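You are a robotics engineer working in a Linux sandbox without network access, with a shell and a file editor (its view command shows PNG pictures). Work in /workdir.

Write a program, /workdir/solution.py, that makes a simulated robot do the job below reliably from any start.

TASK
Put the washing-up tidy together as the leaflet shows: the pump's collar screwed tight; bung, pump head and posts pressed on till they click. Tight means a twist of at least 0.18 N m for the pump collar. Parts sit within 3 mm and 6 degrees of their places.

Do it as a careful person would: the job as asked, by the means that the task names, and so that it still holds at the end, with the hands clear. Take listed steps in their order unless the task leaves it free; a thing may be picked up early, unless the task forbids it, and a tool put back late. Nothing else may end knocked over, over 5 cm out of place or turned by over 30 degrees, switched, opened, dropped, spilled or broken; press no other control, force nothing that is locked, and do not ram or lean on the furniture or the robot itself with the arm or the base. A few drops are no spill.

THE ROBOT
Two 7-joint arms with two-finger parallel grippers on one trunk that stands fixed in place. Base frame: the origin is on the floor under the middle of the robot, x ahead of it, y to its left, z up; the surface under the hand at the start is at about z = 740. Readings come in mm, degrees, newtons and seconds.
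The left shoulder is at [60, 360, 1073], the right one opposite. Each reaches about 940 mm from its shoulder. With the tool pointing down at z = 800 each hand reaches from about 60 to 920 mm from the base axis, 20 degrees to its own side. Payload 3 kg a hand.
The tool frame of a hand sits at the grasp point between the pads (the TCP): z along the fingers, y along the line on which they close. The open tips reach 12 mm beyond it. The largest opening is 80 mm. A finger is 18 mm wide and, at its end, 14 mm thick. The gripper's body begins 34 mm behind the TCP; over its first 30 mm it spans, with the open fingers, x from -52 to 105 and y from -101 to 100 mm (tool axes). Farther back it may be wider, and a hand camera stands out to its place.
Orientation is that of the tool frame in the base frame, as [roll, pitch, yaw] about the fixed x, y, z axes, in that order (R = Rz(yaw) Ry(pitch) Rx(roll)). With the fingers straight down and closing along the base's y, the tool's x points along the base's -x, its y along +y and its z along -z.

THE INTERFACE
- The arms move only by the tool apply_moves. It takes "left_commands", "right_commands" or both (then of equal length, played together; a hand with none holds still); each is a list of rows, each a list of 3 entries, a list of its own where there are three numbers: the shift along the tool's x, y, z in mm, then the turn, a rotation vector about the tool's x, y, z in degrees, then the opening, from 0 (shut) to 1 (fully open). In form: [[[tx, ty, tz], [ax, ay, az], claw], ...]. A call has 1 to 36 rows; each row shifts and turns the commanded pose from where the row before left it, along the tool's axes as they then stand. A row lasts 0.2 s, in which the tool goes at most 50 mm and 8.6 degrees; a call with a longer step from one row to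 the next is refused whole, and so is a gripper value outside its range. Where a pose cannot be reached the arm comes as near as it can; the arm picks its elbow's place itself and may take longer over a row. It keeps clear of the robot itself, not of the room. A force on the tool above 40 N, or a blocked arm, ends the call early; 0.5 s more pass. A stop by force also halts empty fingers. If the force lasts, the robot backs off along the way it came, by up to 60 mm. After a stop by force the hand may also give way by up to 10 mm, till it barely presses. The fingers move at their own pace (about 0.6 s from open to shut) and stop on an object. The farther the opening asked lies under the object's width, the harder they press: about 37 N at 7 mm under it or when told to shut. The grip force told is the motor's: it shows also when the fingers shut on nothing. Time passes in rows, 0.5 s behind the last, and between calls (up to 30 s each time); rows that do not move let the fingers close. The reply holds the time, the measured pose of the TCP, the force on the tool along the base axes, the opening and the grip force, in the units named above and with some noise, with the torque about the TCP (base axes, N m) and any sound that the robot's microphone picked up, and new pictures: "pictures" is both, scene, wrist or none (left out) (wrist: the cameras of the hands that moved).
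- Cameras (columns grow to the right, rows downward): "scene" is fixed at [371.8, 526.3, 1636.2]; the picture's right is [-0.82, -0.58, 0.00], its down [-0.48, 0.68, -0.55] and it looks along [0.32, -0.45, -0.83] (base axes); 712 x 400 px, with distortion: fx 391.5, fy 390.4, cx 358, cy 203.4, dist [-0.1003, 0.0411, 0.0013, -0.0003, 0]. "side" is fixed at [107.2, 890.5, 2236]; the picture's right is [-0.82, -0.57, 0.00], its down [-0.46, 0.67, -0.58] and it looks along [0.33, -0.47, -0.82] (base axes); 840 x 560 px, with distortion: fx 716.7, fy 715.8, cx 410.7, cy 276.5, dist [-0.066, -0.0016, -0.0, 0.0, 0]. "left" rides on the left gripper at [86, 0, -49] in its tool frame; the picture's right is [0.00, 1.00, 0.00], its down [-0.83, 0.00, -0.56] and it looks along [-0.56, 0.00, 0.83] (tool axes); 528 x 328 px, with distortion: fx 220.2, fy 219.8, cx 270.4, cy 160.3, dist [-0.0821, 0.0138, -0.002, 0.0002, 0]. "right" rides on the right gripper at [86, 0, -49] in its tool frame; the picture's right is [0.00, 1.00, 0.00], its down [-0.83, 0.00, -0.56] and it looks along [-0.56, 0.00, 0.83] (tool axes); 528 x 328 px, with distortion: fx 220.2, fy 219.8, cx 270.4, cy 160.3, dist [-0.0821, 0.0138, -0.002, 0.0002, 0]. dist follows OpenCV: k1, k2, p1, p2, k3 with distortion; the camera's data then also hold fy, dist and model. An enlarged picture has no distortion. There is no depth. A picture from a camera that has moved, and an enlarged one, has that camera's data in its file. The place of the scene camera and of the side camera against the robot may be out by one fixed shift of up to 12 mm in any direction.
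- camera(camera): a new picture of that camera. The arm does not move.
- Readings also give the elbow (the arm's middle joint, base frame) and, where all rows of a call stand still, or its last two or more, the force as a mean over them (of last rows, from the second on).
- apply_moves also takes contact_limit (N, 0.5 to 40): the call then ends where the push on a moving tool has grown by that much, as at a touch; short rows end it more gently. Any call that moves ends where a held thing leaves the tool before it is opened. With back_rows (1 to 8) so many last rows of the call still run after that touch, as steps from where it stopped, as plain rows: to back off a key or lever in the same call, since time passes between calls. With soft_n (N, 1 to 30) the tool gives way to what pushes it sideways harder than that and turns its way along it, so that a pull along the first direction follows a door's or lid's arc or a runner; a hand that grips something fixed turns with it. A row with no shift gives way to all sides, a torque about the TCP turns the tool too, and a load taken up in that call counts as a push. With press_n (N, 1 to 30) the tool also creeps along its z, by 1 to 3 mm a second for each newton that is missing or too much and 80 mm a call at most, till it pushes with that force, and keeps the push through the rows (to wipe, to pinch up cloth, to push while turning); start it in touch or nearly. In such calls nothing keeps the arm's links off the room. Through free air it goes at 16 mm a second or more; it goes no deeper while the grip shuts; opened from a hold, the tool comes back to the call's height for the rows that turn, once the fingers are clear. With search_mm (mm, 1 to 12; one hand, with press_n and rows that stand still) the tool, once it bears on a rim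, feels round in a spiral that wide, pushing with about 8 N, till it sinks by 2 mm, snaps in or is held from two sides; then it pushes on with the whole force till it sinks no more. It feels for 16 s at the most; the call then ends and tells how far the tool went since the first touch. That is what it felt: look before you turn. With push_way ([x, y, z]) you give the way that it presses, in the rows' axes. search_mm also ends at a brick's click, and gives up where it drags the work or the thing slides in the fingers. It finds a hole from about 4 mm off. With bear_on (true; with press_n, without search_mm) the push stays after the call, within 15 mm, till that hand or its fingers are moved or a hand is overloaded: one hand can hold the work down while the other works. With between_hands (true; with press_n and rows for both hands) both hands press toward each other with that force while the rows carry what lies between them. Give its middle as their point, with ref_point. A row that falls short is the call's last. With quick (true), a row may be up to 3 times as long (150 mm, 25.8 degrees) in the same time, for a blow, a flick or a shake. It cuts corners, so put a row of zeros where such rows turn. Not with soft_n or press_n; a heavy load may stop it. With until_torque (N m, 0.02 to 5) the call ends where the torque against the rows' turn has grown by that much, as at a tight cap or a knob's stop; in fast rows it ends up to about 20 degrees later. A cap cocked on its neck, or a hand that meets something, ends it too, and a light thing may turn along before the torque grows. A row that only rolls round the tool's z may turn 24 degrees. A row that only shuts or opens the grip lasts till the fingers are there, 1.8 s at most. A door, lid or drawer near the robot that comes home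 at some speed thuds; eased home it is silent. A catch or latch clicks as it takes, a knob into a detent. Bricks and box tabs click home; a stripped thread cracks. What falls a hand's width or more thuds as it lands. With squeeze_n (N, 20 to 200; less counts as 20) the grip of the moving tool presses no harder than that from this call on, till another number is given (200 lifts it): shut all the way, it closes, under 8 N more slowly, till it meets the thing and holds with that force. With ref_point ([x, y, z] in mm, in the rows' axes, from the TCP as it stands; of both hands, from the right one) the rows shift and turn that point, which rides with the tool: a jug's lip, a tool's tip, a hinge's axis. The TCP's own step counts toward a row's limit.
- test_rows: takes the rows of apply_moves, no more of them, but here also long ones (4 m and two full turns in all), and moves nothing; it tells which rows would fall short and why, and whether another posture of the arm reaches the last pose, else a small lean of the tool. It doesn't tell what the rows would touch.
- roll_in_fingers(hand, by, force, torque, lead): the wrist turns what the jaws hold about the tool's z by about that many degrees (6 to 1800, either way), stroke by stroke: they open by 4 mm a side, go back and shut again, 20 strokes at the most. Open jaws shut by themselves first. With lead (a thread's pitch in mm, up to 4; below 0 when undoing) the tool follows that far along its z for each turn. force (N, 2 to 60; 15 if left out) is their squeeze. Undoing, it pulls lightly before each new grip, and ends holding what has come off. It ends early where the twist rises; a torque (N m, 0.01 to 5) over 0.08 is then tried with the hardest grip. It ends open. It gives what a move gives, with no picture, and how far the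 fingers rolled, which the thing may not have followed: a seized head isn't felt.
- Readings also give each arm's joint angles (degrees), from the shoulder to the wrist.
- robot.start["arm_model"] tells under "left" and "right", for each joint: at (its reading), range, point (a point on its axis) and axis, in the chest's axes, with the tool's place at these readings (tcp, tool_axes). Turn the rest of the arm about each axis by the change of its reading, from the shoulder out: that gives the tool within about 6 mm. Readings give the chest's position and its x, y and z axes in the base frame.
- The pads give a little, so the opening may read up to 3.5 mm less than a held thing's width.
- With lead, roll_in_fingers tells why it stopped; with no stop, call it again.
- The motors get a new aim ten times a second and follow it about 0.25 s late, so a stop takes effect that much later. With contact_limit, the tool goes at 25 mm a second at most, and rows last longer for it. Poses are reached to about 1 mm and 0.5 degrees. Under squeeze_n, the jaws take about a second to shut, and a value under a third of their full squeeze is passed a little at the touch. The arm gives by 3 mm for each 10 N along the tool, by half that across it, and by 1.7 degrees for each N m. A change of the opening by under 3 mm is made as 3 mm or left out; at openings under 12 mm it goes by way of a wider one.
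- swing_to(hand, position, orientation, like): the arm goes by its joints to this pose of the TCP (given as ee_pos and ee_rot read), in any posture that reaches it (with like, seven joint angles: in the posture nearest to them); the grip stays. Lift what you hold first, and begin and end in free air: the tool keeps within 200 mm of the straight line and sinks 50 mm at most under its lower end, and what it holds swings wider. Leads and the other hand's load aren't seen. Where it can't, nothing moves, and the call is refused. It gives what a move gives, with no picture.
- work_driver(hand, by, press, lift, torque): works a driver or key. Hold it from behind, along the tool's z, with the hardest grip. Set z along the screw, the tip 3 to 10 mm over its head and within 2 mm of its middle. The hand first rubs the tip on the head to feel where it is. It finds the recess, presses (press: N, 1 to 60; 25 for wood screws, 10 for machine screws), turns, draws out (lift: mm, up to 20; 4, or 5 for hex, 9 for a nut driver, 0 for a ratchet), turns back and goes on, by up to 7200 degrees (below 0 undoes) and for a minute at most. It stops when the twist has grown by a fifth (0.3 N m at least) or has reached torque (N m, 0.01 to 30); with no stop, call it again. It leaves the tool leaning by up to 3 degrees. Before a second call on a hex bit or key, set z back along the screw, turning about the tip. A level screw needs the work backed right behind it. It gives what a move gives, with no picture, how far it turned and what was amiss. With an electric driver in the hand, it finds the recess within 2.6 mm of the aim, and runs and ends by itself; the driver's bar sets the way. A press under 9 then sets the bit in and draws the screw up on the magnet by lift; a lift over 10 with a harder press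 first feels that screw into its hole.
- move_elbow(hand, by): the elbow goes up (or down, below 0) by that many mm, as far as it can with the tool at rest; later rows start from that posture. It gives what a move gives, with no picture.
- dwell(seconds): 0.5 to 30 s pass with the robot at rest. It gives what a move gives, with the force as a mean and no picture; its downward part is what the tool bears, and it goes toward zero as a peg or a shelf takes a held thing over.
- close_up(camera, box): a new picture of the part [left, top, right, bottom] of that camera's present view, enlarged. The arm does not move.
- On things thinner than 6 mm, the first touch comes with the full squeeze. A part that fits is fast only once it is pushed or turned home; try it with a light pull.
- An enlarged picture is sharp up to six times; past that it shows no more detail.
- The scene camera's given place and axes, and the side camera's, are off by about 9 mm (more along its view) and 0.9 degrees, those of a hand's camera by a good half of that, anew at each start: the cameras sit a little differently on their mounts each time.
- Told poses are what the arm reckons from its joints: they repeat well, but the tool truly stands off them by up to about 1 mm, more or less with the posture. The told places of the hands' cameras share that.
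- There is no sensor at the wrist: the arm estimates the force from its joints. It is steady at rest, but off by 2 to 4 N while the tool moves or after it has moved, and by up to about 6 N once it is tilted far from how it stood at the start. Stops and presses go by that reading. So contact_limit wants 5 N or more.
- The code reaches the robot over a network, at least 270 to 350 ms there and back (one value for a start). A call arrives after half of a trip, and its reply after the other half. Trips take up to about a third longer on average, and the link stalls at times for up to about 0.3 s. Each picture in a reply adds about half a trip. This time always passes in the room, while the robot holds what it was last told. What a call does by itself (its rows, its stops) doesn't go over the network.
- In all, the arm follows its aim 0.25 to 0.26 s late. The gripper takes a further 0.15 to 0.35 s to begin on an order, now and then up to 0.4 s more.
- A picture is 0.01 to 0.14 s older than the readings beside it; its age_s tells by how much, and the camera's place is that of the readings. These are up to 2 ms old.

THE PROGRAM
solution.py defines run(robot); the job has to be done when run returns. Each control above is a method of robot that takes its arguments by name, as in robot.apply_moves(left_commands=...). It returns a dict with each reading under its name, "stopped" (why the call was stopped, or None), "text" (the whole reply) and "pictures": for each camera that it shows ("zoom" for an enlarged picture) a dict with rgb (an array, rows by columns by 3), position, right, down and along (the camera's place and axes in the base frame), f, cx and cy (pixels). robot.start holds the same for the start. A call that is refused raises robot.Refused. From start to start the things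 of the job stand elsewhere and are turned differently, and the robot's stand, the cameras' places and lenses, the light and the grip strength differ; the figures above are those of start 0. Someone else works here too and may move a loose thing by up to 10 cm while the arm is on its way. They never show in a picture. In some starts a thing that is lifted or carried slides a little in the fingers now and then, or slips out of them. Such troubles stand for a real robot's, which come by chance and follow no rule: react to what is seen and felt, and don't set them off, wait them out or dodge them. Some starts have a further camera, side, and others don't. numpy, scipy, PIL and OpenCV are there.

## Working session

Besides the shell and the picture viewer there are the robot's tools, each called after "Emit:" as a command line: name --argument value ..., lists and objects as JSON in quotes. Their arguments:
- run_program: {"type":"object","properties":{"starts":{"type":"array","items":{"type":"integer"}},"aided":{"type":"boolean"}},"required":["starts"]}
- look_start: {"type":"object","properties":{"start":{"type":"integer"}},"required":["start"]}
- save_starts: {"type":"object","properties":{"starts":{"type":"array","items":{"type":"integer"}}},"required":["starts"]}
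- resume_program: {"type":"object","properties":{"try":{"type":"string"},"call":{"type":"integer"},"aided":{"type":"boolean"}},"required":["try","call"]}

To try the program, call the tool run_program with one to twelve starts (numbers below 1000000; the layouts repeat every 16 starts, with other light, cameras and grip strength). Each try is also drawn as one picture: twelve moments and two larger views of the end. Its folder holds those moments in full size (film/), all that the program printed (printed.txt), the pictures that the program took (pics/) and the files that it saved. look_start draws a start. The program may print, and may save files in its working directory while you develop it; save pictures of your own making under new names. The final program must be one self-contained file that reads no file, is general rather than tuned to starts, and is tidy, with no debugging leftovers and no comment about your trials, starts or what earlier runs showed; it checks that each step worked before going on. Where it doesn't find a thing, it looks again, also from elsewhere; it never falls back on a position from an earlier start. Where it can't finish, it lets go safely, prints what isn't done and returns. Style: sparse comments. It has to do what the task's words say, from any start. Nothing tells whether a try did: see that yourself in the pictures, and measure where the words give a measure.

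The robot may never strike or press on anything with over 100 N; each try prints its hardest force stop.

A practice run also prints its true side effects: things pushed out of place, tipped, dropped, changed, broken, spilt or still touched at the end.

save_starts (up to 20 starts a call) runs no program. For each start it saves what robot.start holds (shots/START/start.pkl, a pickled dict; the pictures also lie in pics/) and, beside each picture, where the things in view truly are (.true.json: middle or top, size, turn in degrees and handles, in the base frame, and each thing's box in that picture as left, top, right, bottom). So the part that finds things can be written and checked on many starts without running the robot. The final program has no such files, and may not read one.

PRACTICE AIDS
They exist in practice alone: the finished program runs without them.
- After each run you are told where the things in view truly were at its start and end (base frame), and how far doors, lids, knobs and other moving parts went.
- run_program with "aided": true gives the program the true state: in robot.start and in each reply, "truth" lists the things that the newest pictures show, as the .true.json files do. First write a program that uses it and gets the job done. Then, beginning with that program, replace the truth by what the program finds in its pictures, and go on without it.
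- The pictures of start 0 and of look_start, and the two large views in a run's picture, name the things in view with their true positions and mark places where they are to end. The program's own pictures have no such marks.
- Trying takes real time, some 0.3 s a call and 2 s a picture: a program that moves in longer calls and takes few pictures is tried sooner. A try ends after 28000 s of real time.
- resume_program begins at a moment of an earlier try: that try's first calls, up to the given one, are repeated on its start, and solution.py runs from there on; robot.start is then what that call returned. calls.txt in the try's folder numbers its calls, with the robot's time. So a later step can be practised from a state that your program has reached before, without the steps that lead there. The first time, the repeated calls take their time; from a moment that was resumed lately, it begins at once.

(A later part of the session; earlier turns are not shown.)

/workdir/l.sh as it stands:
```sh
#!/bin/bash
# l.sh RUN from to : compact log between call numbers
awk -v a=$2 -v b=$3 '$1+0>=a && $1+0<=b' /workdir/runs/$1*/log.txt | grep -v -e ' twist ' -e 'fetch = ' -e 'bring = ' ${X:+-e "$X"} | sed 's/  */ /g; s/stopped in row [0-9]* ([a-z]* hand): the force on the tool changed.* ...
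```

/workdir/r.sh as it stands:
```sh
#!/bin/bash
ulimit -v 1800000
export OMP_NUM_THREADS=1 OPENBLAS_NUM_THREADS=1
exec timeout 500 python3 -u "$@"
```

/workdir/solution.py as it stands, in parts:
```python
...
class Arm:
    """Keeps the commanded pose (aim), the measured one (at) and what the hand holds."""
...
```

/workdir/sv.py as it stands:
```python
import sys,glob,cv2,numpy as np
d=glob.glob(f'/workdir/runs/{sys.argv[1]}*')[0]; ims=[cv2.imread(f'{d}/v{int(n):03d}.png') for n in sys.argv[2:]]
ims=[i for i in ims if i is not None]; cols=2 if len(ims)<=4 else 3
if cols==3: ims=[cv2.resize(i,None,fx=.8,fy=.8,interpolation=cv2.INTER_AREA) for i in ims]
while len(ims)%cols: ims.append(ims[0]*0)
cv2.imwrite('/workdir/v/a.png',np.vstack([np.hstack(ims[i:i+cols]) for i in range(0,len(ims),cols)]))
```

```bash
cd /workdir; grep -n -e 'fell_in = ' -e DROPPED runs/041_start2[14]/log.txt | sed 's/  */ /g' | cut -c6-120; X='~ apply' ./l.sh 041_start19 200 400 220 | head -90
```

```text
041_start21/log.txt:67: 136 239 DROPPED bung <557.3 169.1 808.7 t0.0 y150.4>
041_start21/log.txt:71: 143 249 fell_in = False 
041_start21/log.txt:141: 225 437 fell_in = False 
041_start21/log.txt:233: 318 649 DROPPED flask <632.1 125.2 898.9 t25.3 y70.5>
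041_start21/log.txt:237: 325 662 fell_in = False 
041_start21/log.txt:313: 416 818 DROPPED tube <633.4 124.9 973.9 t0.3 y59.6>
041_start21/log.txt:317: 417 818 fell_in = True 
041_start21/log.txt:334: 433 850 DROPPED collar <631.9 124.4 928.7 t0.1 y74.5>
041_start21/log.txt:338: 434 850 fell_in = True 
041_start21/log.txt:368: 487 1030 DROPPED head <633.1 124.9 932.3 t10.4 y-136.2>
041_start21/log.txt:372: 488 1030 fell_in = True 
041_start21/log.txt:396: 512 1087 DROPPED divider <567.8 161.3 857.4 t39.1 y-30.8>
041_start21/log.txt:400: 513 1087 fell_in = True 
041_start21/log.txt:417: 530 1127 DROPPED divider <525.4 187.1 859.1 t39.0 y-30.5>
041_start21/log.txt:421: 531 1127 fell_in = True 
041_start21/log.txt:440: 553 1176 DROPPED cup <480.3 213.0 849.1 t0.4 y164.3>
041_start21/log.txt:444: 554 1176 fell_in = True 
041_start21/log.txt:462: 572 1216 DROPPED post <619.2 67.8 929.4 t0.4 y-90.7>
041_start21/log.txt:466: 573 1216 fell_in = True 
041_start21/log.txt:489: 600 1280 DROPPED post <436.9 175.7 929.7 t0.1 y-15.1>
041_start21/log.txt:493: 601 1280 fell_in = True 
041_start21/log.txt:516: 627 1340 DROPPED bar <563.3 101.4 956.1 t0.1 y-30.3>
041_start21/log.txt:520: 628 1340 fell_in = True 
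041_start24/log.txt:67: 135 228 DROPPED bung <502.0 21.3 808.8 t0.4 y89.6>
041_start24/log.txt:71: 146 249 fell_in = False 
041_start24/log.txt:120: 220 409 fell_in = False 
041_start24/log.txt:253: 399 800 DROPPED flask <563.1 68.2 898.7 t25.0 y67.0>
041_start24/log.txt:257: 410 821 fell_in = False 
041_start24/log.txt:337: 495 967 DROPPED tube <560.5 67.1 973.7 t0.2 y42.3>
041_start24/log.txt:341: 496 967 fell_in = True 
041_start24/log.txt:358: 512 998 DROPPED collar <560.0 67.1 929.8 t0.0 y162.1>
041_start24/log.txt:362: 513 998 fell_in = True 
041_start24/log.txt:396: 574 1184 DROPPED head <558.7 68.0 932.0 t10.0 y-2.8>
041_start24/log.txt:400: 575 1184 fell_in = True 
041_start24/log.txt:424: 599 1238 DROPPED divider <589.8 12.4 856.6 t19.9 y-62.5>
041_start24/log.txt:428: 600 1238 fell_in = True 
041_start24/log.txt:445: 615 1271 DROPPED divider <617.6 -40.2 857.4 t38.7 y117.7>
041_start24/log.txt:449: 616 1271 fell_in = True 
041_start24/log.txt:466: 632 1299 DROPPED cup <642.3 -87.5 850.5 t0.2 y-152.7>
041_start24/log.txt:470: 633 1299 fell_in = True 
041_start24/log.txt:488: 650 1339 DROPPED post <601.2 107.6 930.2 t0.3 y-153.0>
041_start24/log.txt:492: 651 1339 fell_in = True 
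041_start24/log.txt:515: 677 1391 DROPPED post <696.9 -78.3 928.8 t0.1 y-168.2>
041_start24/log.txt:519: 678 1391 fell_in = True 
041_start24/log.txt:542: 701 1436 DROPPED bar <667.9 -22.8 957.8 t10.1 y-62.8>
041_start24/log.txt:546: 702 1436 fell_in = True 
208 409 height = None bung<503.0 -0.8 756.5 t0.0 y-135.3> m 0.09 truth-est [-3. 46.8 -8.5] tilt 96 dyaw 2.3 
208 409 fell_in = False 
208 409 seek bung<503.0 -0.8 756.5 t0.0 y-135.3>
214 420 search = (0.84 <512.7 45.3 763.0 t84.3 y-93.9>) bung [3s]
214 420 fit_part 0
214 420 fetch bung
214 420 fitting = (Move(2.1 left w27 <499.9 48.3 769.9 t7.1 y84.4> -> <638.6 11.1 750.1 t83.5 y30.0>) False) [10s]
214 420 pick bung<512.7 45.3 763.0 t84.3 y-93.9> Move(2.1 left w27 <499.9 48.3 769.9 t7.1 y84.4> -> <638.6 11.1 750.1 t83.5 y30.0>)
217 439 refit bung 0.74/0.80 moved [-0.4 0. 0.3 0. -0.3 0. ]
217 439 sight = True bung<512.4 45.7 763.0 t84.3 y-94.2> truth-est [ 0.4 -0.6 -0.7] tilt 96 dyaw 6.2 
226 454 pick = None w 24.4 j [ 56 30 -19 125 7 30 -63] 
226 454 set_down left (<638.6 11.1 750.1 t83.5 y30.0>)
226 454 bring left (<638.6 11.1 750.1 t83.5 y30.0>) 32
229 462 inspect = v62 bung<638.8 10.9 781.5 t83.9 y29.6> held [-0. -0.9 0.9 -0.1 -0.1 0. ] m 0.65 truth-est [-0.2 0.3 0.9] tilt 95 dyaw 2.4 
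234 471 refit bung 0.77/0.80 moved [-0.3 -0. -0.3 -0. -0.1 -0.2]
234 471 sight = True bung<638.5 10.7 750.1 t83.5 y30.1> truth-est [ 0.1 -0.5 -0.6] tilt 96 dyaw 5.9 
234 471 fit_part = False [11s]
234 471 fit_part 0
234 471 fetch bung
234 471 fitting = (Move(9.9 right w14 <651.2 -11.4 757.1 t48.5 y120.1> -> <503.0 -0.8 753.5 t10.0 y-90.4>) True) 
234 471 pick bung<638.5 10.7 750.1 t83.5 y30.1> Move(9.9 right w14 <651.2 -11.4 757.1 t48.5 y120.1> -> <503.0 -0.8 753.5 t10.0 y-90.4>)
239 482 refit bung 0.76/0.83 moved [-0.2 0. 0.4 -0. 0.2 -0. ]
239 482 sight = True bung<638.5 10.2 750.1 t83.5 y30.2> truth-est [ 0. -0.1 -0.6] tilt 96 dyaw 5.8 
248 498 pick = None w 12.6 j [ 1 59 26 83 30 57 56] 
248 498 insert right bung
248 498 bring right (<503.0 -0.8 753.5 t10.0 y89.8> <503.0 -0.8 753.5 t10.0 y104.8> <503.0 -0.8 753.5 t10.0 y119.8> <503.0 -0.8 753.5 t10.0 y134.8>) 31.20
252 509 inspect = v65 bung<502.7 -1.2 784.8 t9.7 y-135.2> held [ 0.2 -0.1 -0.4 -0. -0.1 0. ] m 0.60 truth-est [-0.2 -0.4 0.5] tilt 9 dyaw -2.8 
252 509 refit base 0.78/0.52 moved [ 0.1 0.6 0. 0. 0. -0.1]
252 509 sight = True base<490.4 -0.7 740.0 t0.0 y89.7> truth-est [ 0.6 -0.3 -0.5] tilt 0 dyaw 0.3 
259 520 press right 7.35 28
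260 524 press = True 
260 524 insert = False 
262 528 poke_home bung<502.4 -0.7 753.5 t0.0 y89.7>
267 543 press left 8 33
268 546 press = False 
270 550 poke_home = False 
270 550 secure 0
271 550 height = 0.28 bung<503.0 -1.3 753.8 t0.1 y89.7> m 0.75 truth-est [ 1. -0.7 0.3] tilt 0 dyaw -0.7 
271 550 fit_part = True [3s]
271 550 fit_part 1
271 550 fetch flask
271 550 fitting = (Move(21.3 left w28 <947.6 182.6 839.2 t40.0 y169.6> -> <690.0 0.0 738.3 t0.0 y-30.0>) False) [18s]
271 550 pick flask<947.6 182.6 738.3 t0.0 y59.6> Move(21.3 left w28 <947.6 182.6 839.2 t40.0 y169.6> -> <690.0 0.0 738.3 t0.0 y-30.0>)
276 580 refit flask 0.86/0.49 moved [-0.7 -0.8 -0. -0. -0. -0.1]
276 580 sight = True flask<948.0 181.6 738.2 t0.0 y59.5> truth-est [0. 0.4 1. ] tilt 0 dyaw -0.5 
285 594 TROUBLE the left arm fell short of its aim
285 594 fit_part 1
285 594 fetch flask
285 594 fitting = (Move(21.2 left w28 <948.0 181.6 839.1 t40.0 y169.4> -> <690.0 -0.0 738.3 t0.0 y-30.0>) False) [11s]
285 594 pick flask<948.0 181.6 738.2 t0.0 y59.5> Move(21.2 left w28 <948.0 181.6 839.1 t40.0 y169.4> -> <690.0 -0.0 738.3 t0.0 y-30.0>)
290 614 refit flask 0.91/0.50 moved [ 0.1 -0.6 -0. 0. 0. -0.1]
290 614 sight = True flask<948.5 181.5 738.2 t0.0 y59.3> truth-est [-0.5 0.5 1. ] tilt 0 dyaw -0.3 
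299 629 TROUBLE the left arm fell short of its aim
299 629 fit_part 1
299 629 fetch flask
299 629 fitting = (Move(24.6 left w28 <948.5 181.5 838.8 t50.0 y9.3> -> <630.0 120.0 738.3 t0.0 y150.0>) False) [11s]
299 629 pick flask<948.5 181.5 738.2 t0.0 y59.3> Move(24.6 left w28 <948.5 181.5 838.8 t50.0 y9.3> -> <630.0 120.0 738.3 t0.0 y150.0>)
304 652 refit flask 0.91/0.68 moved [0.1 0.6 0. 0. 0. 0.1]
304 652 sight = True flask<948.1 181.8 738.2 t0.0 y59.4> truth-est [-0.1 0.2 1. ] tilt 0 dyaw -0.4 
313 667 TROUBLE the left arm fell short of its aim
313 667 fit_part 1
313 667 fetch flask
313 667 fitting = (Move(21.3 left w28 <948.1 181.8 839.1 t40.0 y169.4> -> <690.0 0.0 738.3 t0.0 y-30.0>) False) [12s]
313 667 pick flask<948.1 181.8 738.2 t0.0 y59.4> Move(21.3 left w28 <948.1 181.8 839.1 t40.0 y169.4> -> <690.0 0.0 738.3 t0.0 y-30.0>)
318 692 refit flask 0.90/0.50 moved [-0.3 -0.6 -0. -0. -0. -0.1]
318 692 sight = True flask<948.4 181.2 738.2 t0.0 y59.4> truth-est [-0.4 0.8 1. ] tilt 0 dyaw -0.4 
327 706 TROUBLE the left arm fell short of its aim
327 706 fit_part 1
327 706 fetch flask
327 706 fitting = (Move(24.6 left w28 <948.4 181.2 838.8 t50.0 y9.4> -> <630.0 120.0 738.3 t0.0 y150.0>) False) [10s]
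327 706 pick flask<948.4 181.2 738.2 t0.0 y59.4> Move(24.6 left w28 <948.4 181.2 838.8 t50.0 y9.4> -> <630.0 120.0 738.3 t0.0 y150.0>)
332 728 refit flask 0.93/0.70 moved [ 0.3 0.7 0. 0. 0. -0.1]
332 728 sight = True flask<948.0 181.8 738.2 t0.0 y59.3> truth-est [0. 0.2 1. ] tilt 0 dyaw -0.3 
341 742 TROUBLE the left arm fell short of its aim
341 742 fit_part 1
341 742 fetch flask
341 742 fitting = (Move(21.4 left w28 <948.0 181.8 839.1 t40.0 y169.3> -> <690.0 0.0 738.3 t0.0 y-30.0>) False) [10s]
341 742 pick flask<948.0 181.8 738.2 t0.0 y59.3> Move(21.4 left w28 <948.0 181.8 839.1 t40.0 y169.3> -> <690.0 0.0 738.3 t0.0 y-30.0>)
346 765 refit flask 0.88/0.50 moved [-0.1 -0.8 -0. 0. -0. 0.1]
346 765 sight = True flask<948.6 181.3 738.2 t0.0 y59.3> truth-est [-0.6 0.7 1. ] tilt 0 dyaw -0.3 
355 780 TROUBLE the left arm fell short of its aim
355 780 fit_part 1
355 780 fetch flask
355 780 fitting = (Move(24.6 left w28 <948.6 181.3 838.8 t50.0 y9.3> -> <630.0 120.0 738.3 t0.0 y150.0>) False) [10s]
355 780 pick flask<948.6 181.3 738.2 t0.0 y59.3> Move(24.6 left w28 <948.6 181.3 838.8 t50.0 y9.3> -> <630.0 120.0 738.3 t0.0 y150.0>)
360 802 refit flask 0.90/0.67 moved [-0.2 0.9 0. -0. 0. 0. ]
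360 802 sight = True flask<947.7 181.6 738.2 t0.0 y59.4> truth-est [0.3 0.4 1. ] tilt 0 dyaw -0.4 
369 817 TROUBLE the left arm fell short of its aim
369 817 fit_part 1
369 817 fetch flask
```

```bash
cd /workdir && ./l.sh 041_start19 271 300 220; sed -n '275,300p' runs/041_start19/calls.txt | cut -c1-330; ./l.sh 041_start19 400 500 200 | tail -50
```

```text
271 550 height = 0.28 bung<503.0 -1.3 753.8 t0.1 y89.7> m 0.75 truth-est [ 1. -0.7 0.3] tilt 0 dyaw -0.7 
271 550 fit_part = True [3s]
271 550 fit_part 1
271 550 fetch flask
271 550 fitting = (Move(21.3 left w28 <947.6 182.6 839.2 t40.0 y169.6> -> <690.0 0.0 738.3 t0.0 y-30.0>) False) [18s]
271 550 pick flask<947.6 182.6 738.3 t0.0 y59.6> Move(21.3 left w28 <947.6 182.6 839.2 t40.0 y169.6> -> <690.0 0.0 738.3 t0.0 y-30.0>)
276 580 refit flask 0.86/0.49 moved [-0.7 -0.8 -0. -0. -0. -0.1]
276 580 sight = True flask<948.0 181.6 738.2 t0.0 y59.5> truth-est [0. 0.4 1. ] tilt 0 dyaw -0.5 
278 585 ~ apply 9 [930.3 184.4 859.7] F [3.5, -0.8, -2.3] T 0.38 w 42.3 
283 591 ~ apply 9 [937.1 184. 851.3] F [2.7, -0.3, -2.8] T 0.11 w 42.3 
285 594 TROUBLE the left arm fell short of its aim
285 594 fit_part 1
285 594 fetch flask
285 594 fitting = (Move(21.2 left w28 <948.0 181.6 839.1 t40.0 y169.4> -> <690.0 -0.0 738.3 t0.0 y-30.0>) False) [11s]
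285 594 pick flask<948.0 181.6 738.2 t0.0 y59.5> Move(21.2 left w28 <948.0 181.6 839.1 t40.0 y169.4> -> <690.0 -0.0 738.3 t0.0 y-30.0>)
290 614 refit flask 0.91/0.50 moved [ 0.1 -0.6 -0. 0. 0. -0.1]
290 614 sight = True flask<948.5 181.5 738.2 t0.0 y59.3> truth-est [-0.5 0.5 1. ] tilt 0 dyaw -0.3 
292 619 ~ apply 9 [930.5 184.7 860.5] F [1.8, -1.3, -3.4] T 0.09 w 42.3 
297 625 ~ apply 9 [936.7 183.6 850.7] F [2.7, -0.6, -2.6] T -0.03 w 42.3 
299 629 TROUBLE the left arm fell short of its aim
299 629 fit_part 1
299 629 fetch flask
299 629 fitting = (Move(24.6 left w28 <948.5 181.5 838.8 t50.0 y9.3> -> <630.0 120.0 738.3 t0.0 y150.0>) False) [11s]
299 629 pick flask<948.5 181.5 738.2 t0.0 y59.3> Move(24.6 left w28 <948.5 181.5 838.8 t50.0 y9.3> -> <630.0 120.0 738.3 t0.0 y150.0>)
275 580.0 s apply_moves
276 580.3 s close_up
277 581.9 s apply_moves
278 584.9 s apply_moves
279 586.0 s apply_moves
280 587.0 s apply_moves
281 588.2 s apply_moves
282 589.2 s apply_moves
283 590.9 s apply_moves
284 592.2 s apply_moves
285 594.3 s apply_moves
286 605.6 s test_rows
287 609.6 s apply_moves
288 610.1 s test_rows
289 614.3 s apply_moves
290 614.7 s close_up
291 616.2 s apply_moves
292 619.2 s apply_moves
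293 620.2 s apply_moves
294 621.3 s apply_moves
295 622.4 s apply_moves
296 623.5 s apply_moves
297 625.3 s apply_moves
298 626.5 s apply_moves
299 628.6 s apply_moves
300 640.1 s test_rows
423 964 ~ apply 9 [937.1 181.5 847.2] F [2.8, -0.9, -4.1] T 0.3 w 42.3 
425 967 TROUBLE the left arm fell short of its aim
425 967 fit_part 1
425 967 fetch flask
425 967 fitting = (Move(21.4 left w28 <948.0 182.0 839.1 t40.0 y169.4> -> <690.0 -0.0 738.3 t0.0 y-30.0>) False) [11s]
425 967 pick flask<947.9 182.0 738.2 t0.0 y59.4> Move(21.4 left w28 <948.0 182.0 839.1 t40.0 y169.4> -> <690.0 -0.0 738.3 t0.0 y-30.0>)
430 991 refit flask 0.89/0.51 moved [-0.3 -1. -0. -0. -0. -0.2]
430 991 sight = True flask<948.7 181.2 738.2 t0.0 y59.2> truth-est [-0.7 0.8 1. ] tilt 0 dyaw -0.2 
432 996 ~ apply 9 [929.9 184.5 859.7] F [3.1, -2.0, -2.7] T 0.21 w 42.3 
437 1002 ~ apply 9 [937.4 184.3 851.9] F [2.3, -1.1, -3.1] T 0.17 w 42.3 
439 1005 TROUBLE the left arm fell short of its aim
439 1005 fit_part 1
439 1005 fetch flask
439 1005 fitting = (Move(24.7 left w28 <948.7 181.2 838.7 t50.0 y9.2> -> <630.0 120.0 738.3 t0.0 y150.0>) False) [10s]
439 1005 pick flask<948.7 181.2 738.2 t0.0 y59.2> Move(24.7 left w28 <948.7 181.2 838.7 t50.0 y9.2> -> <630.0 120.0 738.3 t0.0 y150.0>)
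444 1028 refit flask 0.94/0.70 moved [ 0.1 1. -0. 0. 0. 0. ]
444 1028 sight = True flask<947.8 181.8 738.2 t0.1 y59.2> truth-est [0.1 0.2 1. ] tilt 0 dyaw -0.2 
446 1033 ~ apply 9 [926.7 179.2 856.4] F [3.3, 0.1, -3.9] T 0.02 w 42.3 
448 1036 ~ apply 9 [937. 181.3 847.3] F [2.8, -0.5, -4.7] T 0.11 w 42.3 
450 1039 TROUBLE the left arm fell short of its aim
450 1039 fit_part 1
450 1039 fetch flask
450 1039 fitting = (Move(21.4 left w28 <947.9 181.8 839.1 t40.0 y169.3> -> <690.0 -0.0 738.2 t0.0 y-30.0>) False) [11s]
450 1039 pick flask<947.8 181.8 738.2 t0.1 y59.2> Move(21.4 left w28 <947.9 181.8 839.1 t40.0 y169.3> -> <690.0 -0.0 738.2 t0.0 y-30.0>)
455 1062 refit flask 0.87/0.50 moved [-0.6 -1. -0.1 -0. 0. -0.2]
455 1062 sight = True flask<948.3 180.7 738.1 t0.1 y59.1> truth-est [-0.4 1.2 1. ] tilt 0 dyaw -0.1 
457 1067 ~ apply 9 [930.6 184.6 860.1] F [2.3, -0.6, -2.8] T 0.06 w 42.3 
462 1074 ~ apply 9 [936.8 183.5 851. ] F [2.9, -0.2, -3.4] T 0.06 w 42.3 
464 1077 TROUBLE the left arm fell short of its aim
464 1077 fit_part 1
464 1077 fetch flask
464 1077 fitting = (Move(24.5 left w28 <948.4 180.8 838.8 t49.9 y9.1> -> <630.0 120.0 738.0 t0.0 y150.1>) False) [10s]
464 1077 pick flask<948.3 180.7 738.1 t0.1 y59.1> Move(24.5 left w28 <948.4 180.8 838.8 t49.9 y9.1> -> <630.0 120.0 738.0 t0.0 y150.1>)
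469 1099 refit flask 0.68/0.67 moved [ 0.6 0.9 -0.3 0. -0. -0. ]
469 1099 sight = True flask<947.9 181.7 737.8 t0.1 y59.2> truth-est [0.1 0.3 1. ] tilt 0 dyaw -0.2 
471 1104 ~ apply 9 [927.7 178.4 857.5] F [2.6, -0.8, -5.0] T 0.19 w 42.3 
476 1111 ~ apply 9 [937.1 181.5 846.6] F [3.5, -0.3, -4.1] T 0.26 w 42.3 
478 1114 TROUBLE the left arm fell short of its aim
478 1114 fit_part 1
478 1114 fetch flask
478 1114 fitting = (Move(23.4 left w28 <947.9 181.7 839.2 t49.2 y9.1> -> <630.0 120.0 736.5 t0.0 y150.3>) False) [11s]
478 1114 pick flask<947.9 181.7 737.8 t0.1 y59.2> Move(23.4 left w28 <947.9 181.7 839.2 t49.2 y9.1> -> <630.0 120.0 736.5 t0.0 y150.3>)
483 1141 refit flask 0.19/0.74 moved [ 0.8 -5.1 -2.7 0. -0. 1. ]
483 1141 refit flask 0.14/0.67 moved [ 5.9 -6.3 -24.9 -0.4 0.2 4.8]
483 1141 refit flask 0.10/0.68 moved [ 7.1 -6.8 -24.9 -0.3 -0.6 4.7]
483 1141 sight = False flask<947.9 181.7 737.8 t0.1 y59.2> truth-est [0.1 0.3 1. ] tilt 0 dyaw -0.2 
483 1141 seek flask<947.9 181.7 737.8 t0.1 y59.2>
493 1164 search = (1.19 <948.4 181.9 738.3 t0.0 y59.5>) flask [2s]
493 1164 TROUBLE the flask was not where it had been seen
495 1171 cpu 309
```

```bash
cd /workdir && grep -A14 'pick flask<94' runs/016_start19/log.txt | sed 's/  */ /g' | cut -c1-200 | head -30; ls runs/041_start19 | grep -v '^v'; cat > x.py <<'EOF'

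def run(robot):
    np.set_printoptions(suppress=True, precision=1, linewidth=220)
    arm = Arm(robot, "left") if "arm_model" in robot.start else None
    print(robot.start.keys())
    s = robot.start
    print(s["left_ee_pos"], s["left_ee_rot"], s["left_joint angles"], s["left_elbow"])
    for k in range(7):
        r = robot.test_rows(left_commands=[[[0, 0, 10], [0, 0, 0], 0.52]] * (k + 1)); print(k, r["text"][:300])
    for k in range(7):
        r = robot.apply_moves(left_commands=[[[0, 0, 10], [0, 0, 0], 0.52]], pictures="none")
        print(r["left_ee_pos"], r["left_ee_rot"], r["left_joint angles"], r["left_elbow"], r["stopped"], r["text"][-200:].replace("\n", " | ") if k == 6 else "")
    print(s.get("arm_model", {}).get("left"))
EOF
cat src/[a-z]_*.py x.py > solution.py
```

```text
 262 445 pick flask<947.5 182.7 738.3 t0.0 y59.4> Move(31.2 left w28 <947.5 182.7 838.8 t50.0 y-10.6> -> <630.0 120.0 738.3 t0.0 y150.0>)
 267 476 refit flask 0.91/0.65 moved [ 0.4 -0.7 0. 0. 0. -0.1]
 267 476 sight = True flask<948.4 182.6 738.3 t0.0 y59.3> truth-est [-0.4 -0.6 1. ] tilt 0 dyaw -0.3 
 273 485 ~ apply 9 [948.5 182.6 838.7] F [3.2, -1.6, -3.6] T 0.21 w 42.1 
 275 489 pick = None w 26.7 
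 275 489 set_down left (<630.0 120.0 738.3 t0.0 y150.0>)
 275 489 bring left (<630.0 120.0 738.3 t0.0 y150.0>) 24
 278 499 bring = <630.0 120.0 738.3 t0.0 y150.0> 
 279 499 inspect = v61 flask<629.6 120.4 761.8 t0.1 y149.9> held [-0.3 0.2 0.1 0. 0.1 0. ] m 0.85 truth-est [ 0.3 -0.4 0.4] tilt 0 dyaw 0.1 
 281 504 ~ apply 6.5 [629.9 120.5 838.8] F [-0.5, 0.5, -2.7] T 0.1 w 26.7 stopped in row 9 (left hand): the force on the tool changed by as much
 284 508 refit flask 0.85/0.42 moved [ 0.1 -0.1 -0. -0. 0. 0.1]
 284 508 sight = True flask<629.7 120.3 738.3 t0.1 y150.0> truth-est [ 0.3 -0.2 0.9] tilt 0 dyaw 0.0 
 284 508 fit_part = False [18s]
 284 508 fit_part 1
 284 508 fetch flask
calls.txt
film
film.png
log.txt
pics
printed.txt
solution.py
```

Emit:
resume_program --try "041_start19" --call 277

```text
start 19: the program ran to its end; ended at 593 s after 14 calls; force stops 0; side effects: none; picture: runs/042_start19/film.png
truly, at the start (base frame, mm): tidy base middle [700.0, 2.0, 758.0], turned -131.0 degrees; square soap flask middle [948.0, 182.0, 788.0], turned -121.0 degrees; pump tube middle [820.0, 247.0, 809.0], turned -96.0 degrees; sponge divider middle [747.0, -355.0, 777.0], turned -96.0 degrees; sponge divider middle [739.0, -435.0, 777.0], turned -96.0 degrees; brush holder middle [838.0, -344.0, 784.0], turned -96.0 degrees; bamboo bar middle [572.0, -297.0, 752.0], turned -5.0 degrees; pump collar middle [728.0, 368.0, 754.0], turned -96.0 degrees; pump head middle [803.0, 352.0, 759.0], turned 125.0 degrees; drain bung middle [753.0, 242.0, 754.0], turned 41.0 degrees; rail post middle [850.0, -436.0, 827.0], turned -96.0 degrees; rail post middle [844.0, -490.0, 827.0], turned -96.0 degrees; pump insert middle [751.0, 305.0, 785.0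], turned -96.0 degrees; rail insert middle [758.0, -397.0, 749.0], turned -96.0 degrees
truly, at the end (base frame, mm): tidy base middle [492.0, -1.0, 758.0], turned 90.0 degrees; square soap flask middle [948.0, 182.0, 788.0], turned -121.0 degrees; pump tube middle [525.0, 240.0, 750.0], turned 2.0 degrees; sponge divider middle [747.0, -355.0, 777.0], turned -96.0 degrees; sponge divider middle [739.0, -435.0, 777.0], turned -96.0 degrees; brush holder middle [838.0, -344.0, 784.0], turned -96.0 degrees; bamboo bar middle [572.0, -297.0, 752.0], turned -5.0 degrees; pump collar middle [728.0, 368.0, 754.0], turned -96.0 degrees; pump head middle [803.0, 352.0, 759.0], turned 125.0 degrees; drain bung middle [504.0, -2.0, 767.0], turned 149.0 degrees; rail post middle [850.0, -436.0, 827.0], turned -96.0 degrees; rail post middle [844.0, -490.0, 827.0], turned -96.0 degrees; pump insert middle [751.0, 305.0, 785.0], turned -96.0 degrees; tidy leaflet middle [1015.0, -225.0, 873.0], turned -90.0 degrees
rce', 'right_joint angles', 'right_elbow', "left joints allow a turn about the tool's z of", 'chest position', 'chest axes', 'pictures', 'arm_model'])
[904.0, 189.0, 891.4] [-179.9, 39.9, 169.7] [160.3, -71.7, -129.7, 65.1, -79.7, 29.7, 38.8] [379.0, 407.0, 1122.0]
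0 every row is in reach
1 every row is in reach
2 every row is in reach
3 every row is in reach
4 every row is in reach
5 left hand would fall short: row 6 (row 6: joint 1, 2 at its end (1 is at the shoulder); short by 7.0 mm and 0.0 degrees; another posture of the arm reaches the last pose)
6 left hand would fall short: row 6, 7 (row 6: joint 1, 2 at its end (1 is at the shoulder); short by 7.0 mm and 0.0 degrees; another posture of the arm reaches the last pose)
[910.4, 188.3, 884.1] [-179.9, 39.9, 169.7] [161.6, -73.8, -129.5, 61.9, -79.3, 30.0, 37.2] [381.9, 399.9, 1111.0] None 
[916.4, 187.4, 877.4] [-179.9, 39.9, 169.6] [162.9, -75.9, -129.3, 58.7, -78.7, 30.3, 35.4] [384.0, 393.1, 1098.9] None 
[923.3, 185.6, 869.1] [180.0, 40.2, 169.5] [163.8, -79.4, -126.6, 54.8, -80.9, 31.4, 33.8] [385.1, 386.1, 1082.9] None 
[929.5, 184.6, 862.0] [-179.9, 40.2, 169.5] [163.7, -84.9, -118.8, 50.4, -87.5, 34.8, 31.5] [385.9, 380.0, 1061.0] None 
[935.7, 183.7, 853.9] [-180.0, 40.1, 169.2] [163.7, -93.7, -103.5, 45.5, -101.1, 40.6, 27.9] [383.9, 371.1, 1032.9] None 
[936.9, 183.2, 851.6] [-180.0, 40.1, 169.2] [163.7, -98.8, -93.1, 44.6, -110.6, 44.2, 26.0] [381.9, 367.9, 1021.0] None 
[937.1, 183.9, 850.3] [-180.0, 40.2, 169.2] [163.6, -98.8, -93.2, 44.6, -110.6, 44.0, 26.1] [381.9, 369.1, 1019.8] None  | right_elbow: [92.2, -188.1, 1349.2] | left joints allow a turn about the tool's z of: [230.0, -90.0] | chest position: [-0.2, -0.4, 1072.8] | chest axes: [[1.0, 0.0, 0.0], [0.0, 1.0, 0.0], [0.0, 0.0, 1.0]]
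{'at': [10.62, 13.63, 5.71, 101.43, -1.44, 65.07, 16.8], 'range': [[-164.0, 164.0], [-99.0, 99.0], [-164.0, 164.0], [6.0, 174.0], [-164.0, 164.0], [-33.0, 179.0], [-209.0, 119.0]], 'point': [[60.0, 360.0, 0.0], [60.0, 360.0, 0.0], [133.2, 346.3, 307.1], [210.1, 323.5, 287.8], [577.3, 214.9, 200.3], [577.3, 214.9, 200.3], [661.4, 189.5, 93.2]], 'axis': [[0.0, 0.0, -1.0], [0.1843, 0.9829, 0.0], [-0.2316, 0.0434, -0.9718], [0.2784, 0.9602, -0.0235], [-0.8678, 0.2619, 0.4224], [0.2887, 0.9574, -0.0007], [0.0012, 0.0004, 1.0]], 'slides': [False, False, False, False, False, False, False], 'tcp': [661.3, 189.4, -6.8], 'tool_axes': [[-1.0, -0.0004, 0.0012], [-0.0004, 1.0, -0.0004], [-0.0012, -0.0004, -1.0]]}
```

```bash
cd /workdir && ./l.sh 041_start24 600 634 200 | grep -v '~ apply'; ./l.sh 041_start24 702 800 200; tail -3 runs/041_start24/log.txt; ls runs/041_start24 | grep '^v' | tail -14 | tr '\n' ' '
```

```text
600 1238 height = -0.20 divider<589.7 12.5 752.8 t0.1 y-62.9> m 0.73 truth-est [-0.7 -0.5 0.8] tilt 0 dyaw -0.1 
600 1238 fell_in = True 
600 1238 secure 5
601 1238 height = -0.28 divider<589.6 12.5 752.7 t0.1 y-62.8> m 0.67 truth-est [-0.6 -0.5 0.9] tilt 0 dyaw -0.2 
601 1238 fit_part = True [5s]
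601 1238 fit_part 6
601 1238 fetch divider
601 1238 fitting = (Move(15.5 right w62 <613.2 -422.9 801.0 t39.0 y-82.4> -> <612.7 -32.3 753.0 t0.0 y117.3>) True) 
601 1238 pick divider<614.5 -433.3 745.0 t0.0 y-82.4> Move(15.5 right w62 <613.2 -422.9 801.0 t39.0 y-82.4> -> <612.7 -32.3 753.0 t0.0 y117.3>)
604 1245 refit divider 0.77/0.94 moved [ 0. 0. -0. -0. -0. 0.2]
604 1245 sight = True divider<614.6 -433.4 745.0 t0.0 y-82.2> truth-est [-0.6 0.4 0.6] tilt 0 dyaw 0.2 
611 1258 pick = None w 61.5 j [ 29 31 -29 124 -47 35 -53] 
611 1258 insert right divider
611 1258 bring right (<612.7 -32.3 753.0 t0.0 y-62.7>) 48
615 1271 DROPPED divider <617.6 -40.2 857.4 t38.7 y117.7>
615 1271 TROUBLE the divider slipped out of the fingers
615 1271 fell_in 6 divider<613.3 -31.6 801.9 t0.3 y117.5>
616 1271 height = 2.21 divider<612.6 -32.1 755.2 t2.7 y119.8> m 0.52 truth-est [ 0. -1.2 8.4] tilt 61 dyaw -3.8 
616 1271 fell_in = True 
616 1271 secure 6
617 1271 height = 2.41 divider<612.5 -32.2 755.4 t3.0 y118.9> m 0.53 truth-est [ 0.8 -0.8 8.2] tilt 61 dyaw -2.9 
617 1271 fit_part = True [3s]
617 1271 fit_part 7
617 1271 fetch cup
617 1271 fitting = (Move(0.0 right w52 <697.9 -180.5 802.0 t0.0 y-172.5> -> <641.6 -88.3 753.0 t0.0 y27.3>) True) 
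617 1271 pick cup<697.9 -180.5 740.0 t0.0 y7.5> Move(0.0 right w52 <697.9 -180.5 802.0 t0.0 y-172.5> -> <641.6 -88.3 753.0 t0.0 y27.3>)
620 1278 refit cup 0.93/0.48 moved [-0.4 0.2 -0. -0. 0. 0. ]
620 1278 sight = True cup<697.5 -180.3 740.0 t0.0 y7.5> truth-est [-0.4 0.3 0.2] tilt 0 dyaw -5.5 
629 1293 pick = None w 50.7 j [ 31 40 -17 100 16 42 -1] 
629 1293 insert right cup
629 1293 bring right (<641.6 -88.3 753.0 t0.0 y-62.7>) 35
632 1299 DROPPED cup <642.3 -87.5 850.5 t0.2 y-152.7>
632 1299 TROUBLE the cup slipped out of the fingers
632 1299 fell_in 7 cup<641.5 -87.6 787.9 t0.2 y27.5>
633 1299 height = -0.01 cup<641.3 -87.7 753.0 t0.2 y27.5> m 0.96 truth-est [-0.3 -0.4 0.2] tilt 0 dyaw -6.5 
633 1299 fell_in = True 
633 1299 secure 7
634 1299 height = -0.09 cup<641.3 -87.7 752.9 t0.2 y27.5> m 0.96 truth-est [-0.4 -0.4 0.2] tilt 0 dyaw -6.5 
634 1299 fit_part = True 
634 1299 fit_part 8
634 1299 fetch post
634 1299 fitting = (Move(2.1 right w13 <730.1 -463.1 884.0 t0.0 y-172.3> -> <601.1 108.0 754.5 t0.0 y-62.7>) True) [3s]
634 1299 fitting = (Move(2.1 right w13 <722.6 -408.6 884.0 t0.0 y-142.5> -> <601.1 108.0 754.5 t0.0 y-2.7>) True) [3s]
634 1299 pick post<730.1 -463.0 745.0 t0.0 y-82.3> Move(2.1 right w13 <730.1 -463.1 884.0 t0.0 y-172.3> -> <601.1 108.0 754.5 t0.0 y-62.7>)
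702 1436 height = -0.64 bar<649.0 15.1 902.4 t0.0 y117.0> m 0.89 truth-est [-1. -0.1 -0.4] tilt 0 dyaw -0.0 
702 1436 fell_in = True 
702 1436 secure 10
703 1436 height = -1.39 bar<649.0 15.0 901.6 t0.0 y117.0> m 0.88 truth-est [-1. -0. 0.4] tilt 0 dyaw -0.0 
703 1436 fit_part = True 
708 1446 refit base 0.64/0.58 moved [-0.5 -0.1 0. 0. 0. -0.1]
708 1446 sight = True base<611.5 -4.2 740.0 t0.0 y-62.8> truth-est [-0.5 0.2 -0.5] tilt 0 dyaw -0.2 
711 1453 refit base 0.70/0.71 moved [ 0.8 -0.4 0. 0. 0. 0. ]
711 1453 sight = True base<611.5 -5.0 740.0 t0.0 y-62.8> truth-est [-0.5 1. -0.5] tilt 0 dyaw -0.2 
713 1459 cpu 288
 711 1453   refit base 0.70/0.71 moved [ 0.8 -0.4  0.   0.   0.   0. ]
 711 1453 sight = True base<611.5 -5.0 740.0 t0.0 y-62.8> truth-est [-0.5  1.  -0.5] tilt 0 dyaw -0.2 
 713 1459 cpu 288
v139.png v140.png v141.png v142.png v143.png v144.png v145.png v146.png v147.png v148.png v149.png v150.png v151.png views.pkl 
```

View /workdir/runs/041_start24/film.png

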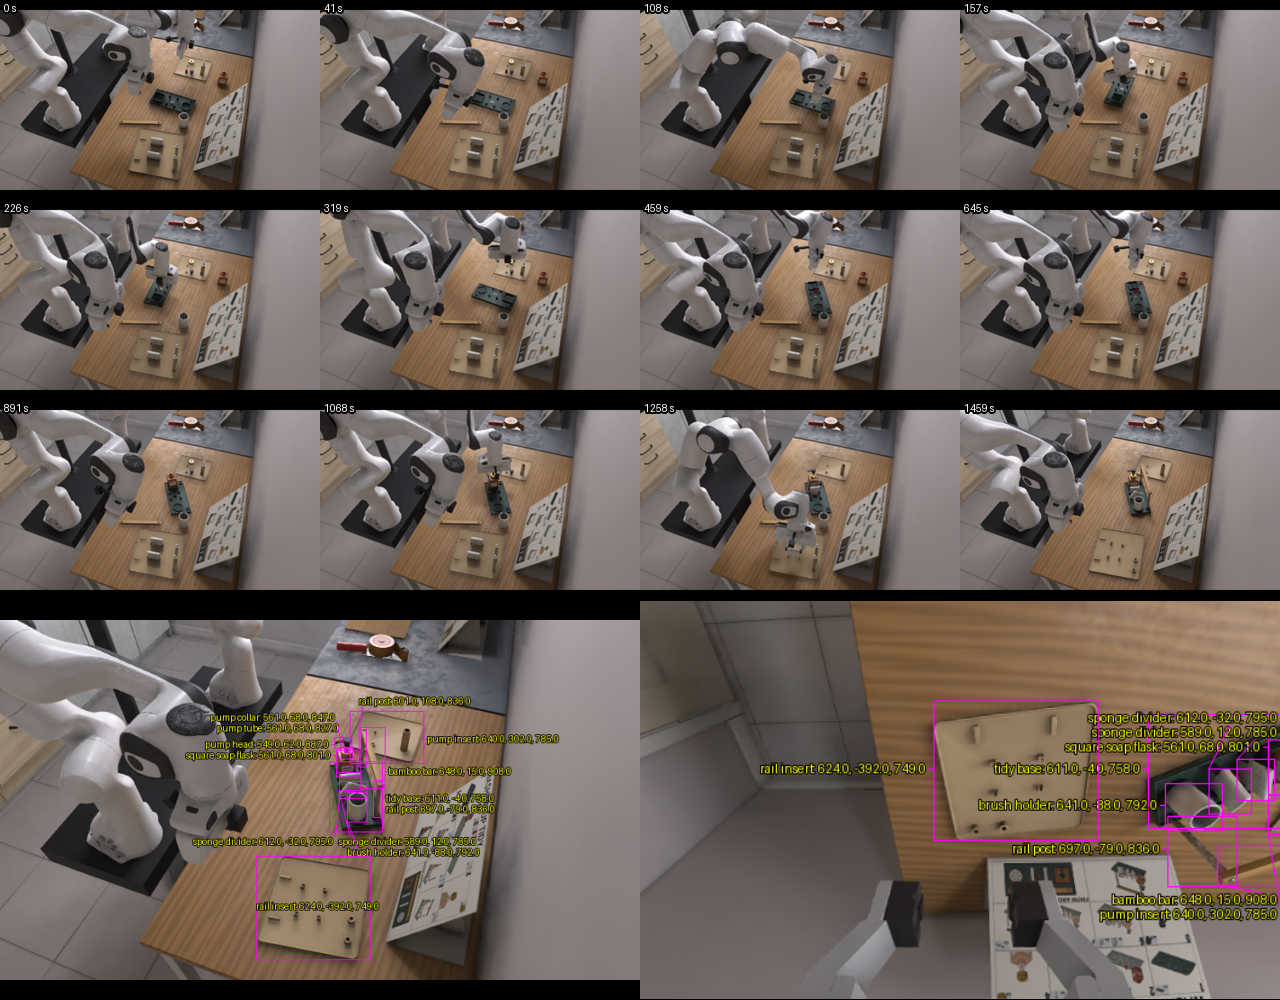

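```bash
cd /workdir && ./l.sh 041_start24 146 392 210 | grep -v -e '~ apply' -e refit -e 'fit_part' -e '^[0-9]* [0-9]* fetch' -e '^[0-9]* [0-9]* pick [a-z]' | head -80
```

```text
146 249 height = None bung<501.5 21.0 756.5 t0.0 y-90.2> m 0.11 truth-est [ 12.5 -44. -8.5] tilt 96 dyaw -2.8 
146 249 fell_in = False 
146 249 seek bung<501.5 21.0 756.5 t0.0 y-90.2>
152 258 search = (0.87 <524.5 -15.7 762.9 t84.7 y-54.8>) bung [3s]
152 258 fitting = (Move(3.4 right w23 <514.1 -23.6 767.6 t1.2 y-174.8> -> <638.6 26.1 750.1 t83.5 y30.0>) False) [7s]
157 277 sight = True bung<524.1 -15.0 762.9 t84.7 y-53.5> truth-est [ 0.3 -0.3 -0.7] tilt 96 dyaw 5.5 
166 296 pick = None w 19.5 j [ 2 37 32 120 -36 34 55] 
166 296 set_down right (<638.6 26.1 750.1 t83.5 y30.0>)
166 296 bring right (<638.6 26.1 750.1 t83.5 y30.0>) 32
169 302 inspect = v53 bung<638.6 26.5 781.6 t83.3 y29.8> held [ 0. 0. 0. 0. -0. 0.] m 0.16 truth-est [-0.9 3.7 -0.1] tilt 95 dyaw 0.2 
174 309 sight = False bung<639.1 26.9 750.1 t83.4 y30.1> truth-est [-1.6 3.3 12.4] tilt 96 dyaw 2.9 
174 309 seek bung<639.1 26.9 750.1 t83.4 y30.1>
182 324 search = (0.88 <644.5 31.4 762.9 t83.5 y-2.0>) bung [2s]
182 324 fitting = (Move(13.0 right w14 <646.1 5.9 769.6 t50.4 y73.4> -> <501.5 21.0 753.5 t10.0 y-75.6>) True) 
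187 338 sight = True bung<644.8 31.7 762.9 t83.5 y-3.3> truth-est [-0.1 0.1 -0.4] tilt 96 dyaw 6.3 
196 352 seek bung<644.8 31.7 762.9 t83.5 y-3.3>
204 368 search = (0.88 <644.7 31.2 761.1 t85.7 y-2.1>) bung [3s]
204 368 TROUBLE the hand missed the bung
204 368 fitting = (Move(14.8 right w14 <643.8 6.0 769.1 t46.3 y87.9> -> <501.5 21.0 753.5 t10.0 y-90.5>) True) 
209 381 sight = True bung<644.6 32.2 761.4 t85.0 y-2.4> truth-est [-0. -0.3 0.8] tilt 96 dyaw 6.4 
218 400 pick = None w 16.8 j [-15 60 48 105 26 14 77] 
218 400 insert right bung
218 400 bring right (<501.5 21.0 753.5 t10.0 y89.7> <501.5 21.0 753.5 t10.0 y104.7> <501.5 21.0 753.5 t10.0 y119.7> <501.5 21.0 753.5 t10.0 y134.7>) 31.20
220 409 TROUBLE the bung slipped out of the fingers
220 409 fell_in 0 bung<540.5 11.7 790.5 t39.5 y-173.3>
220 409 fell_in = False 
220 409 seek bung<540.5 11.7 790.5 t39.5 y-173.3>
223 420 swing [-133.3, 39.9, 126.5, 135.3, -32.4, 74.2, 10.7] [-5.9, -22.6, -9.5, 137.6, -3.9, 64.7, -13.2]
223 420 ~ swing [ 469.9 -480.3 1099.9] F [1.6, 0.0, -0.2] T -0.03 w 0.0 
231 433 search = (0.82 <608.8 41.6 759.5 t83.1 y-57.7>) bung [3s]
231 433 fitting = (Move(1.7 left w27 <594.6 40.1 764.3 t3.5 y117.6> -> <443.6 401.1 750.1 t83.5 y31.7>) False) [10s]
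234 451 sight = False bung<608.8 41.6 759.5 t83.1 y-57.7> truth-est [-0.9 0.3 3. ] tilt 96 dyaw 2.7 
234 451 seek bung<608.8 41.6 759.5 t83.1 y-57.7>
240 459 search = (0.91 <608.5 40.6 761.7 t85.0 y-62.0>) bung [3s]
240 459 TROUBLE the bung was not where it had been seen
240 459 fitting = (Move(1.6 left w27 <594.4 40.2 766.9 t2.8 y113.4> -> <443.6 401.1 750.1 t83.5 y31.7>) False) [10s]
243 476 sight = True bung<608.5 40.6 761.7 t85.0 y-62.0> truth-est [-0.1 0.5 0.4] tilt 96 dyaw 7.0 
252 490 seek bung<608.5 40.6 761.7 t85.0 y-62.0>
258 498 search = (0.88 <608.4 40.8 761.2 t84.9 y-60.6>) bung [3s]
258 498 TROUBLE the hand missed the bung
258 498 fitting = (Move(1.0 right w18 <597.3 34.5 766.0 t1.4 y-150.6> -> <638.6 26.1 750.1 t83.5 y30.0>) False) [10s]
263 519 sight = True bung<608.9 40.9 761.2 t84.9 y-61.7> truth-est [-0.5 0.2 0.9] tilt 96 dyaw 6.7 
272 532 seek bung<608.9 40.9 761.2 t84.9 y-61.7>
282 550 search = (0.88 <608.1 41.0 764.3 t84.1 y-61.0>) bung [2s]
282 550 TROUBLE the hand missed the bung
282 550 fitting = (Move(1.0 left w18 <596.9 34.8 768.8 t0.6 y29.0> -> <638.6 26.1 750.1 t83.5 y30.0>) False) [10s]
285 571 sight = True bung<609.0 41.0 764.3 t84.1 y-61.0> truth-est [-0.8 0.2 -1.9] tilt 96 dyaw 6.0 
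294 584 seek bung<609.0 41.0 764.3 t84.1 y-61.0>
300 594 search = (0.89 <608.8 40.9 762.0 t85.3 y-61.8>) bung [3s]
300 594 TROUBLE the hand missed the bung
300 594 fitting = (Move(1.9 left w27 <595.5 38.8 768.7 t12.1 y114.8> -> <443.6 401.1 750.1 t83.5 y30.0>) False) [9s]
303 611 sight = True bung<608.9 40.9 762.4 t84.6 y-61.2> truth-est [-0.6 0.4 -0.1] tilt 96 dyaw 5.2 
312 624 seek bung<608.9 40.9 762.4 t84.6 y-61.2>
318 632 search = (0.89 <608.3 42.2 762.1 t84.7 y-61.5>) bung [3s]
318 632 TROUBLE the hand missed the bung
318 632 fitting = (Move(2.1 left w27 <596.0 38.0 769.1 t7.1 y116.7> -> <443.6 401.1 750.1 t83.5 y31.7>) False) [10s]
321 650 sight = True bung<608.5 41.4 762.1 t84.7 y-61.4> truth-est [-0.2 0.7 0.1] tilt 96 dyaw 5.4 
330 664 pick = None w 24.3 j [ 64 47 -36 102 32 48 -50] 
330 664 set_down left (<443.6 401.1 750.1 t83.5 y31.7>)
330 664 bring left (<443.6 401.1 750.1 t83.5 y31.7>) 32
333 671 inspect = v79 bung<443.3 401.3 782.8 t83.7 y31.3> held [ 0.1 -0.4 0.5 -0.1 -0.3 0. ] m 0.76 truth-est [-0.6 -0.1 1.6] tilt 97 dyaw -6.3 
338 680 sight = True bung<444.9 402.1 750.0 t83.2 y28.0> truth-est [ 0.1 0.3 -0.5] tilt 96 dyaw 6.0 
338 680 fitting = (Move(9.6 left w14 <456.9 379.6 756.9 t48.8 y118.0> -> <501.5 21.0 753.5 t10.0 y-90.0>) True) 
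341 687 sight = True bung<445.1 401.7 750.0 t83.2 y28.2> truth-est [-0.2 0.6 -0.5] tilt 96 dyaw 5.8 
350 701 pick = None w 12.6 j [ 69 47 -52 135 3 50 -49] 
350 701 insert left bung
350 701 bring left (<501.5 21.0 753.5 t10.0 y89.7> <501.5 21.0 753.5 t10.0 y104.7> <501.5 21.0 753.5 t10.0 y119.7> <501.5 21.0 753.5 t10.0 y134.7>) 31.20
353 708 inspect = v82 bung<502.2 20.3 783.9 t10.0 y-45.3> held [ 0. -0.3 -0.8 -0. -0. 0. ] m 0.70 truth-est [0.4 0.3 0.3] tilt 9 dyaw -2.7 
353 708 sight = False base<489.5 21.0 740.0 t0.0 y89.7> truth-est [124.5 -25. -0.5] tilt 0 dyaw -152.7 
353 708 TROUBLE the base is not where it was
353 708 seek base<489.5 21.0 740.0 t0.0 y89.7>
361 724 search = (1.06 <613.8 -4.2 740.0 t0.0 y-62.8>) base [3s]
361 724 insert left bung
361 724 bring left (<603.1 -9.7 753.5 t10.0 y-62.8> <603.1 -9.7 753.5 t10.0 y-47.8> <603.1 -9.7 753.5 t10.0 y-32.8> <603.1 -9.7 753.5 t10.0 y-17.8>) 31.20
366 739 inspect = v85 bung<603.1 -10.3 784.5 t8.7 y-47.7> held [ 0.5 -1.3 -0.6 -1.2 -0.3 0. ] m 0.73 truth-est [ 0.7 1.1 -0.3] tilt 9 dyaw -2.3 
366 739 sight = True base<613.4 -4.9 740.0 t0.0 y-63.0> truth-est [ 0.6 0.9 -0.5] tilt 0 dyaw -0.0 
373 749 press left 8.27 28
375 754 press = True 
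375 754 insert = False 
377 758 poke_home bung<602.7 -10.3 753.5 t0.0 y-63.0>
```

```bash
cd /workdir && ./l.sh 041_start24 157 166 210 | grep '~'; ./l.sh 041_start24 243 330 210 | grep -e '~ apply' -e 'pick '; ./r.sh sv.py 041_start24 52 66 69 72 75 78
```

```text
159 282 ~ apply 9 [514.6 -22.4 796.3] F [2.2, 0.2, -0.6] T 0.15 w 36.6 
164 288 ~ apply 9 [513.7 -23.2 767.3] F [2.1, -0.4, 0.2] T 0.05 w 36.6 
245 481 ~ apply 9 [593.8 41.1 794.8] F [0.7, 0.8, -0.1] T -0.01 w 40.8 
250 487 ~ apply 9 [593.8 41.8 787.7] F [1.1, 1.3, 1.6] T 0.07 w 40.8 TOUCH
258 498 pick bung<608.4 40.8 761.2 t84.9 y-60.6> Move(1.0 right w18 <597.3 34.5 766.0 t1.4 y-150.6> -> <638.6 26.1 750.1 t83.5 y30.0>)
265 524 ~ apply 9 [598.4 34.9 794.1] F [1.0, 0.6, 1.8] T -0.07 w 32.1 
270 529 ~ apply 9 [598.4 36.2 789.4] F [1.5, -0.1, 2.1] T -0.04 w 32.1 TOUCH
282 550 pick bung<608.1 41.0 764.3 t84.1 y-61.0> Move(1.0 left w18 <596.9 34.8 768.8 t0.6 y29.0> -> <638.6 26.1 750.1 t83.5 y30.0>)
287 576 ~ apply 9 [598.4 34.7 797.4] F [0.3, 0.8, -0.5] T 0.17 w 32.1 
292 581 ~ apply 9 [597.5 34.8 788.1] F [0.9, -1.6, -0.7] T -0.01 w 32.1 TOUCH
300 594 pick bung<608.8 40.9 762.0 t85.3 y-61.8> Move(1.9 left w27 <595.5 38.8 768.7 t12.1 y114.8> -> <443.6 401.1 750.1 t83.5 y30.0>)
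305 615 ~ apply 9 [598.1 33.3 796.5] F [1.4, 1.7, 0.0] T 0.13 w 40.5 
310 621 ~ apply 9 [596.5 36.2 777.6] F [0.3, -2.2, -0.3] T 0.19 w 40.5 TOUCH
318 632 pick bung<608.3 42.2 762.1 t84.7 y-61.5> Move(2.1 left w27 <596.0 38.0 769.1 t7.1 y116.7> -> <443.6 401.1 750.1 t83.5 y31.7>)
323 654 ~ apply 9 [598.2 34.5 796.5] F [2.2, -0.4, -0.1] T 0.23 w 40.5 
328 660 ~ apply 9 [596.6 36.9 768.6] F [1.5, 0.8, 1.8] T 0.29 w 40.5 
330 664 pick = None w 24.3 j [ 64 47 -36 102 32 48 -50] 
```

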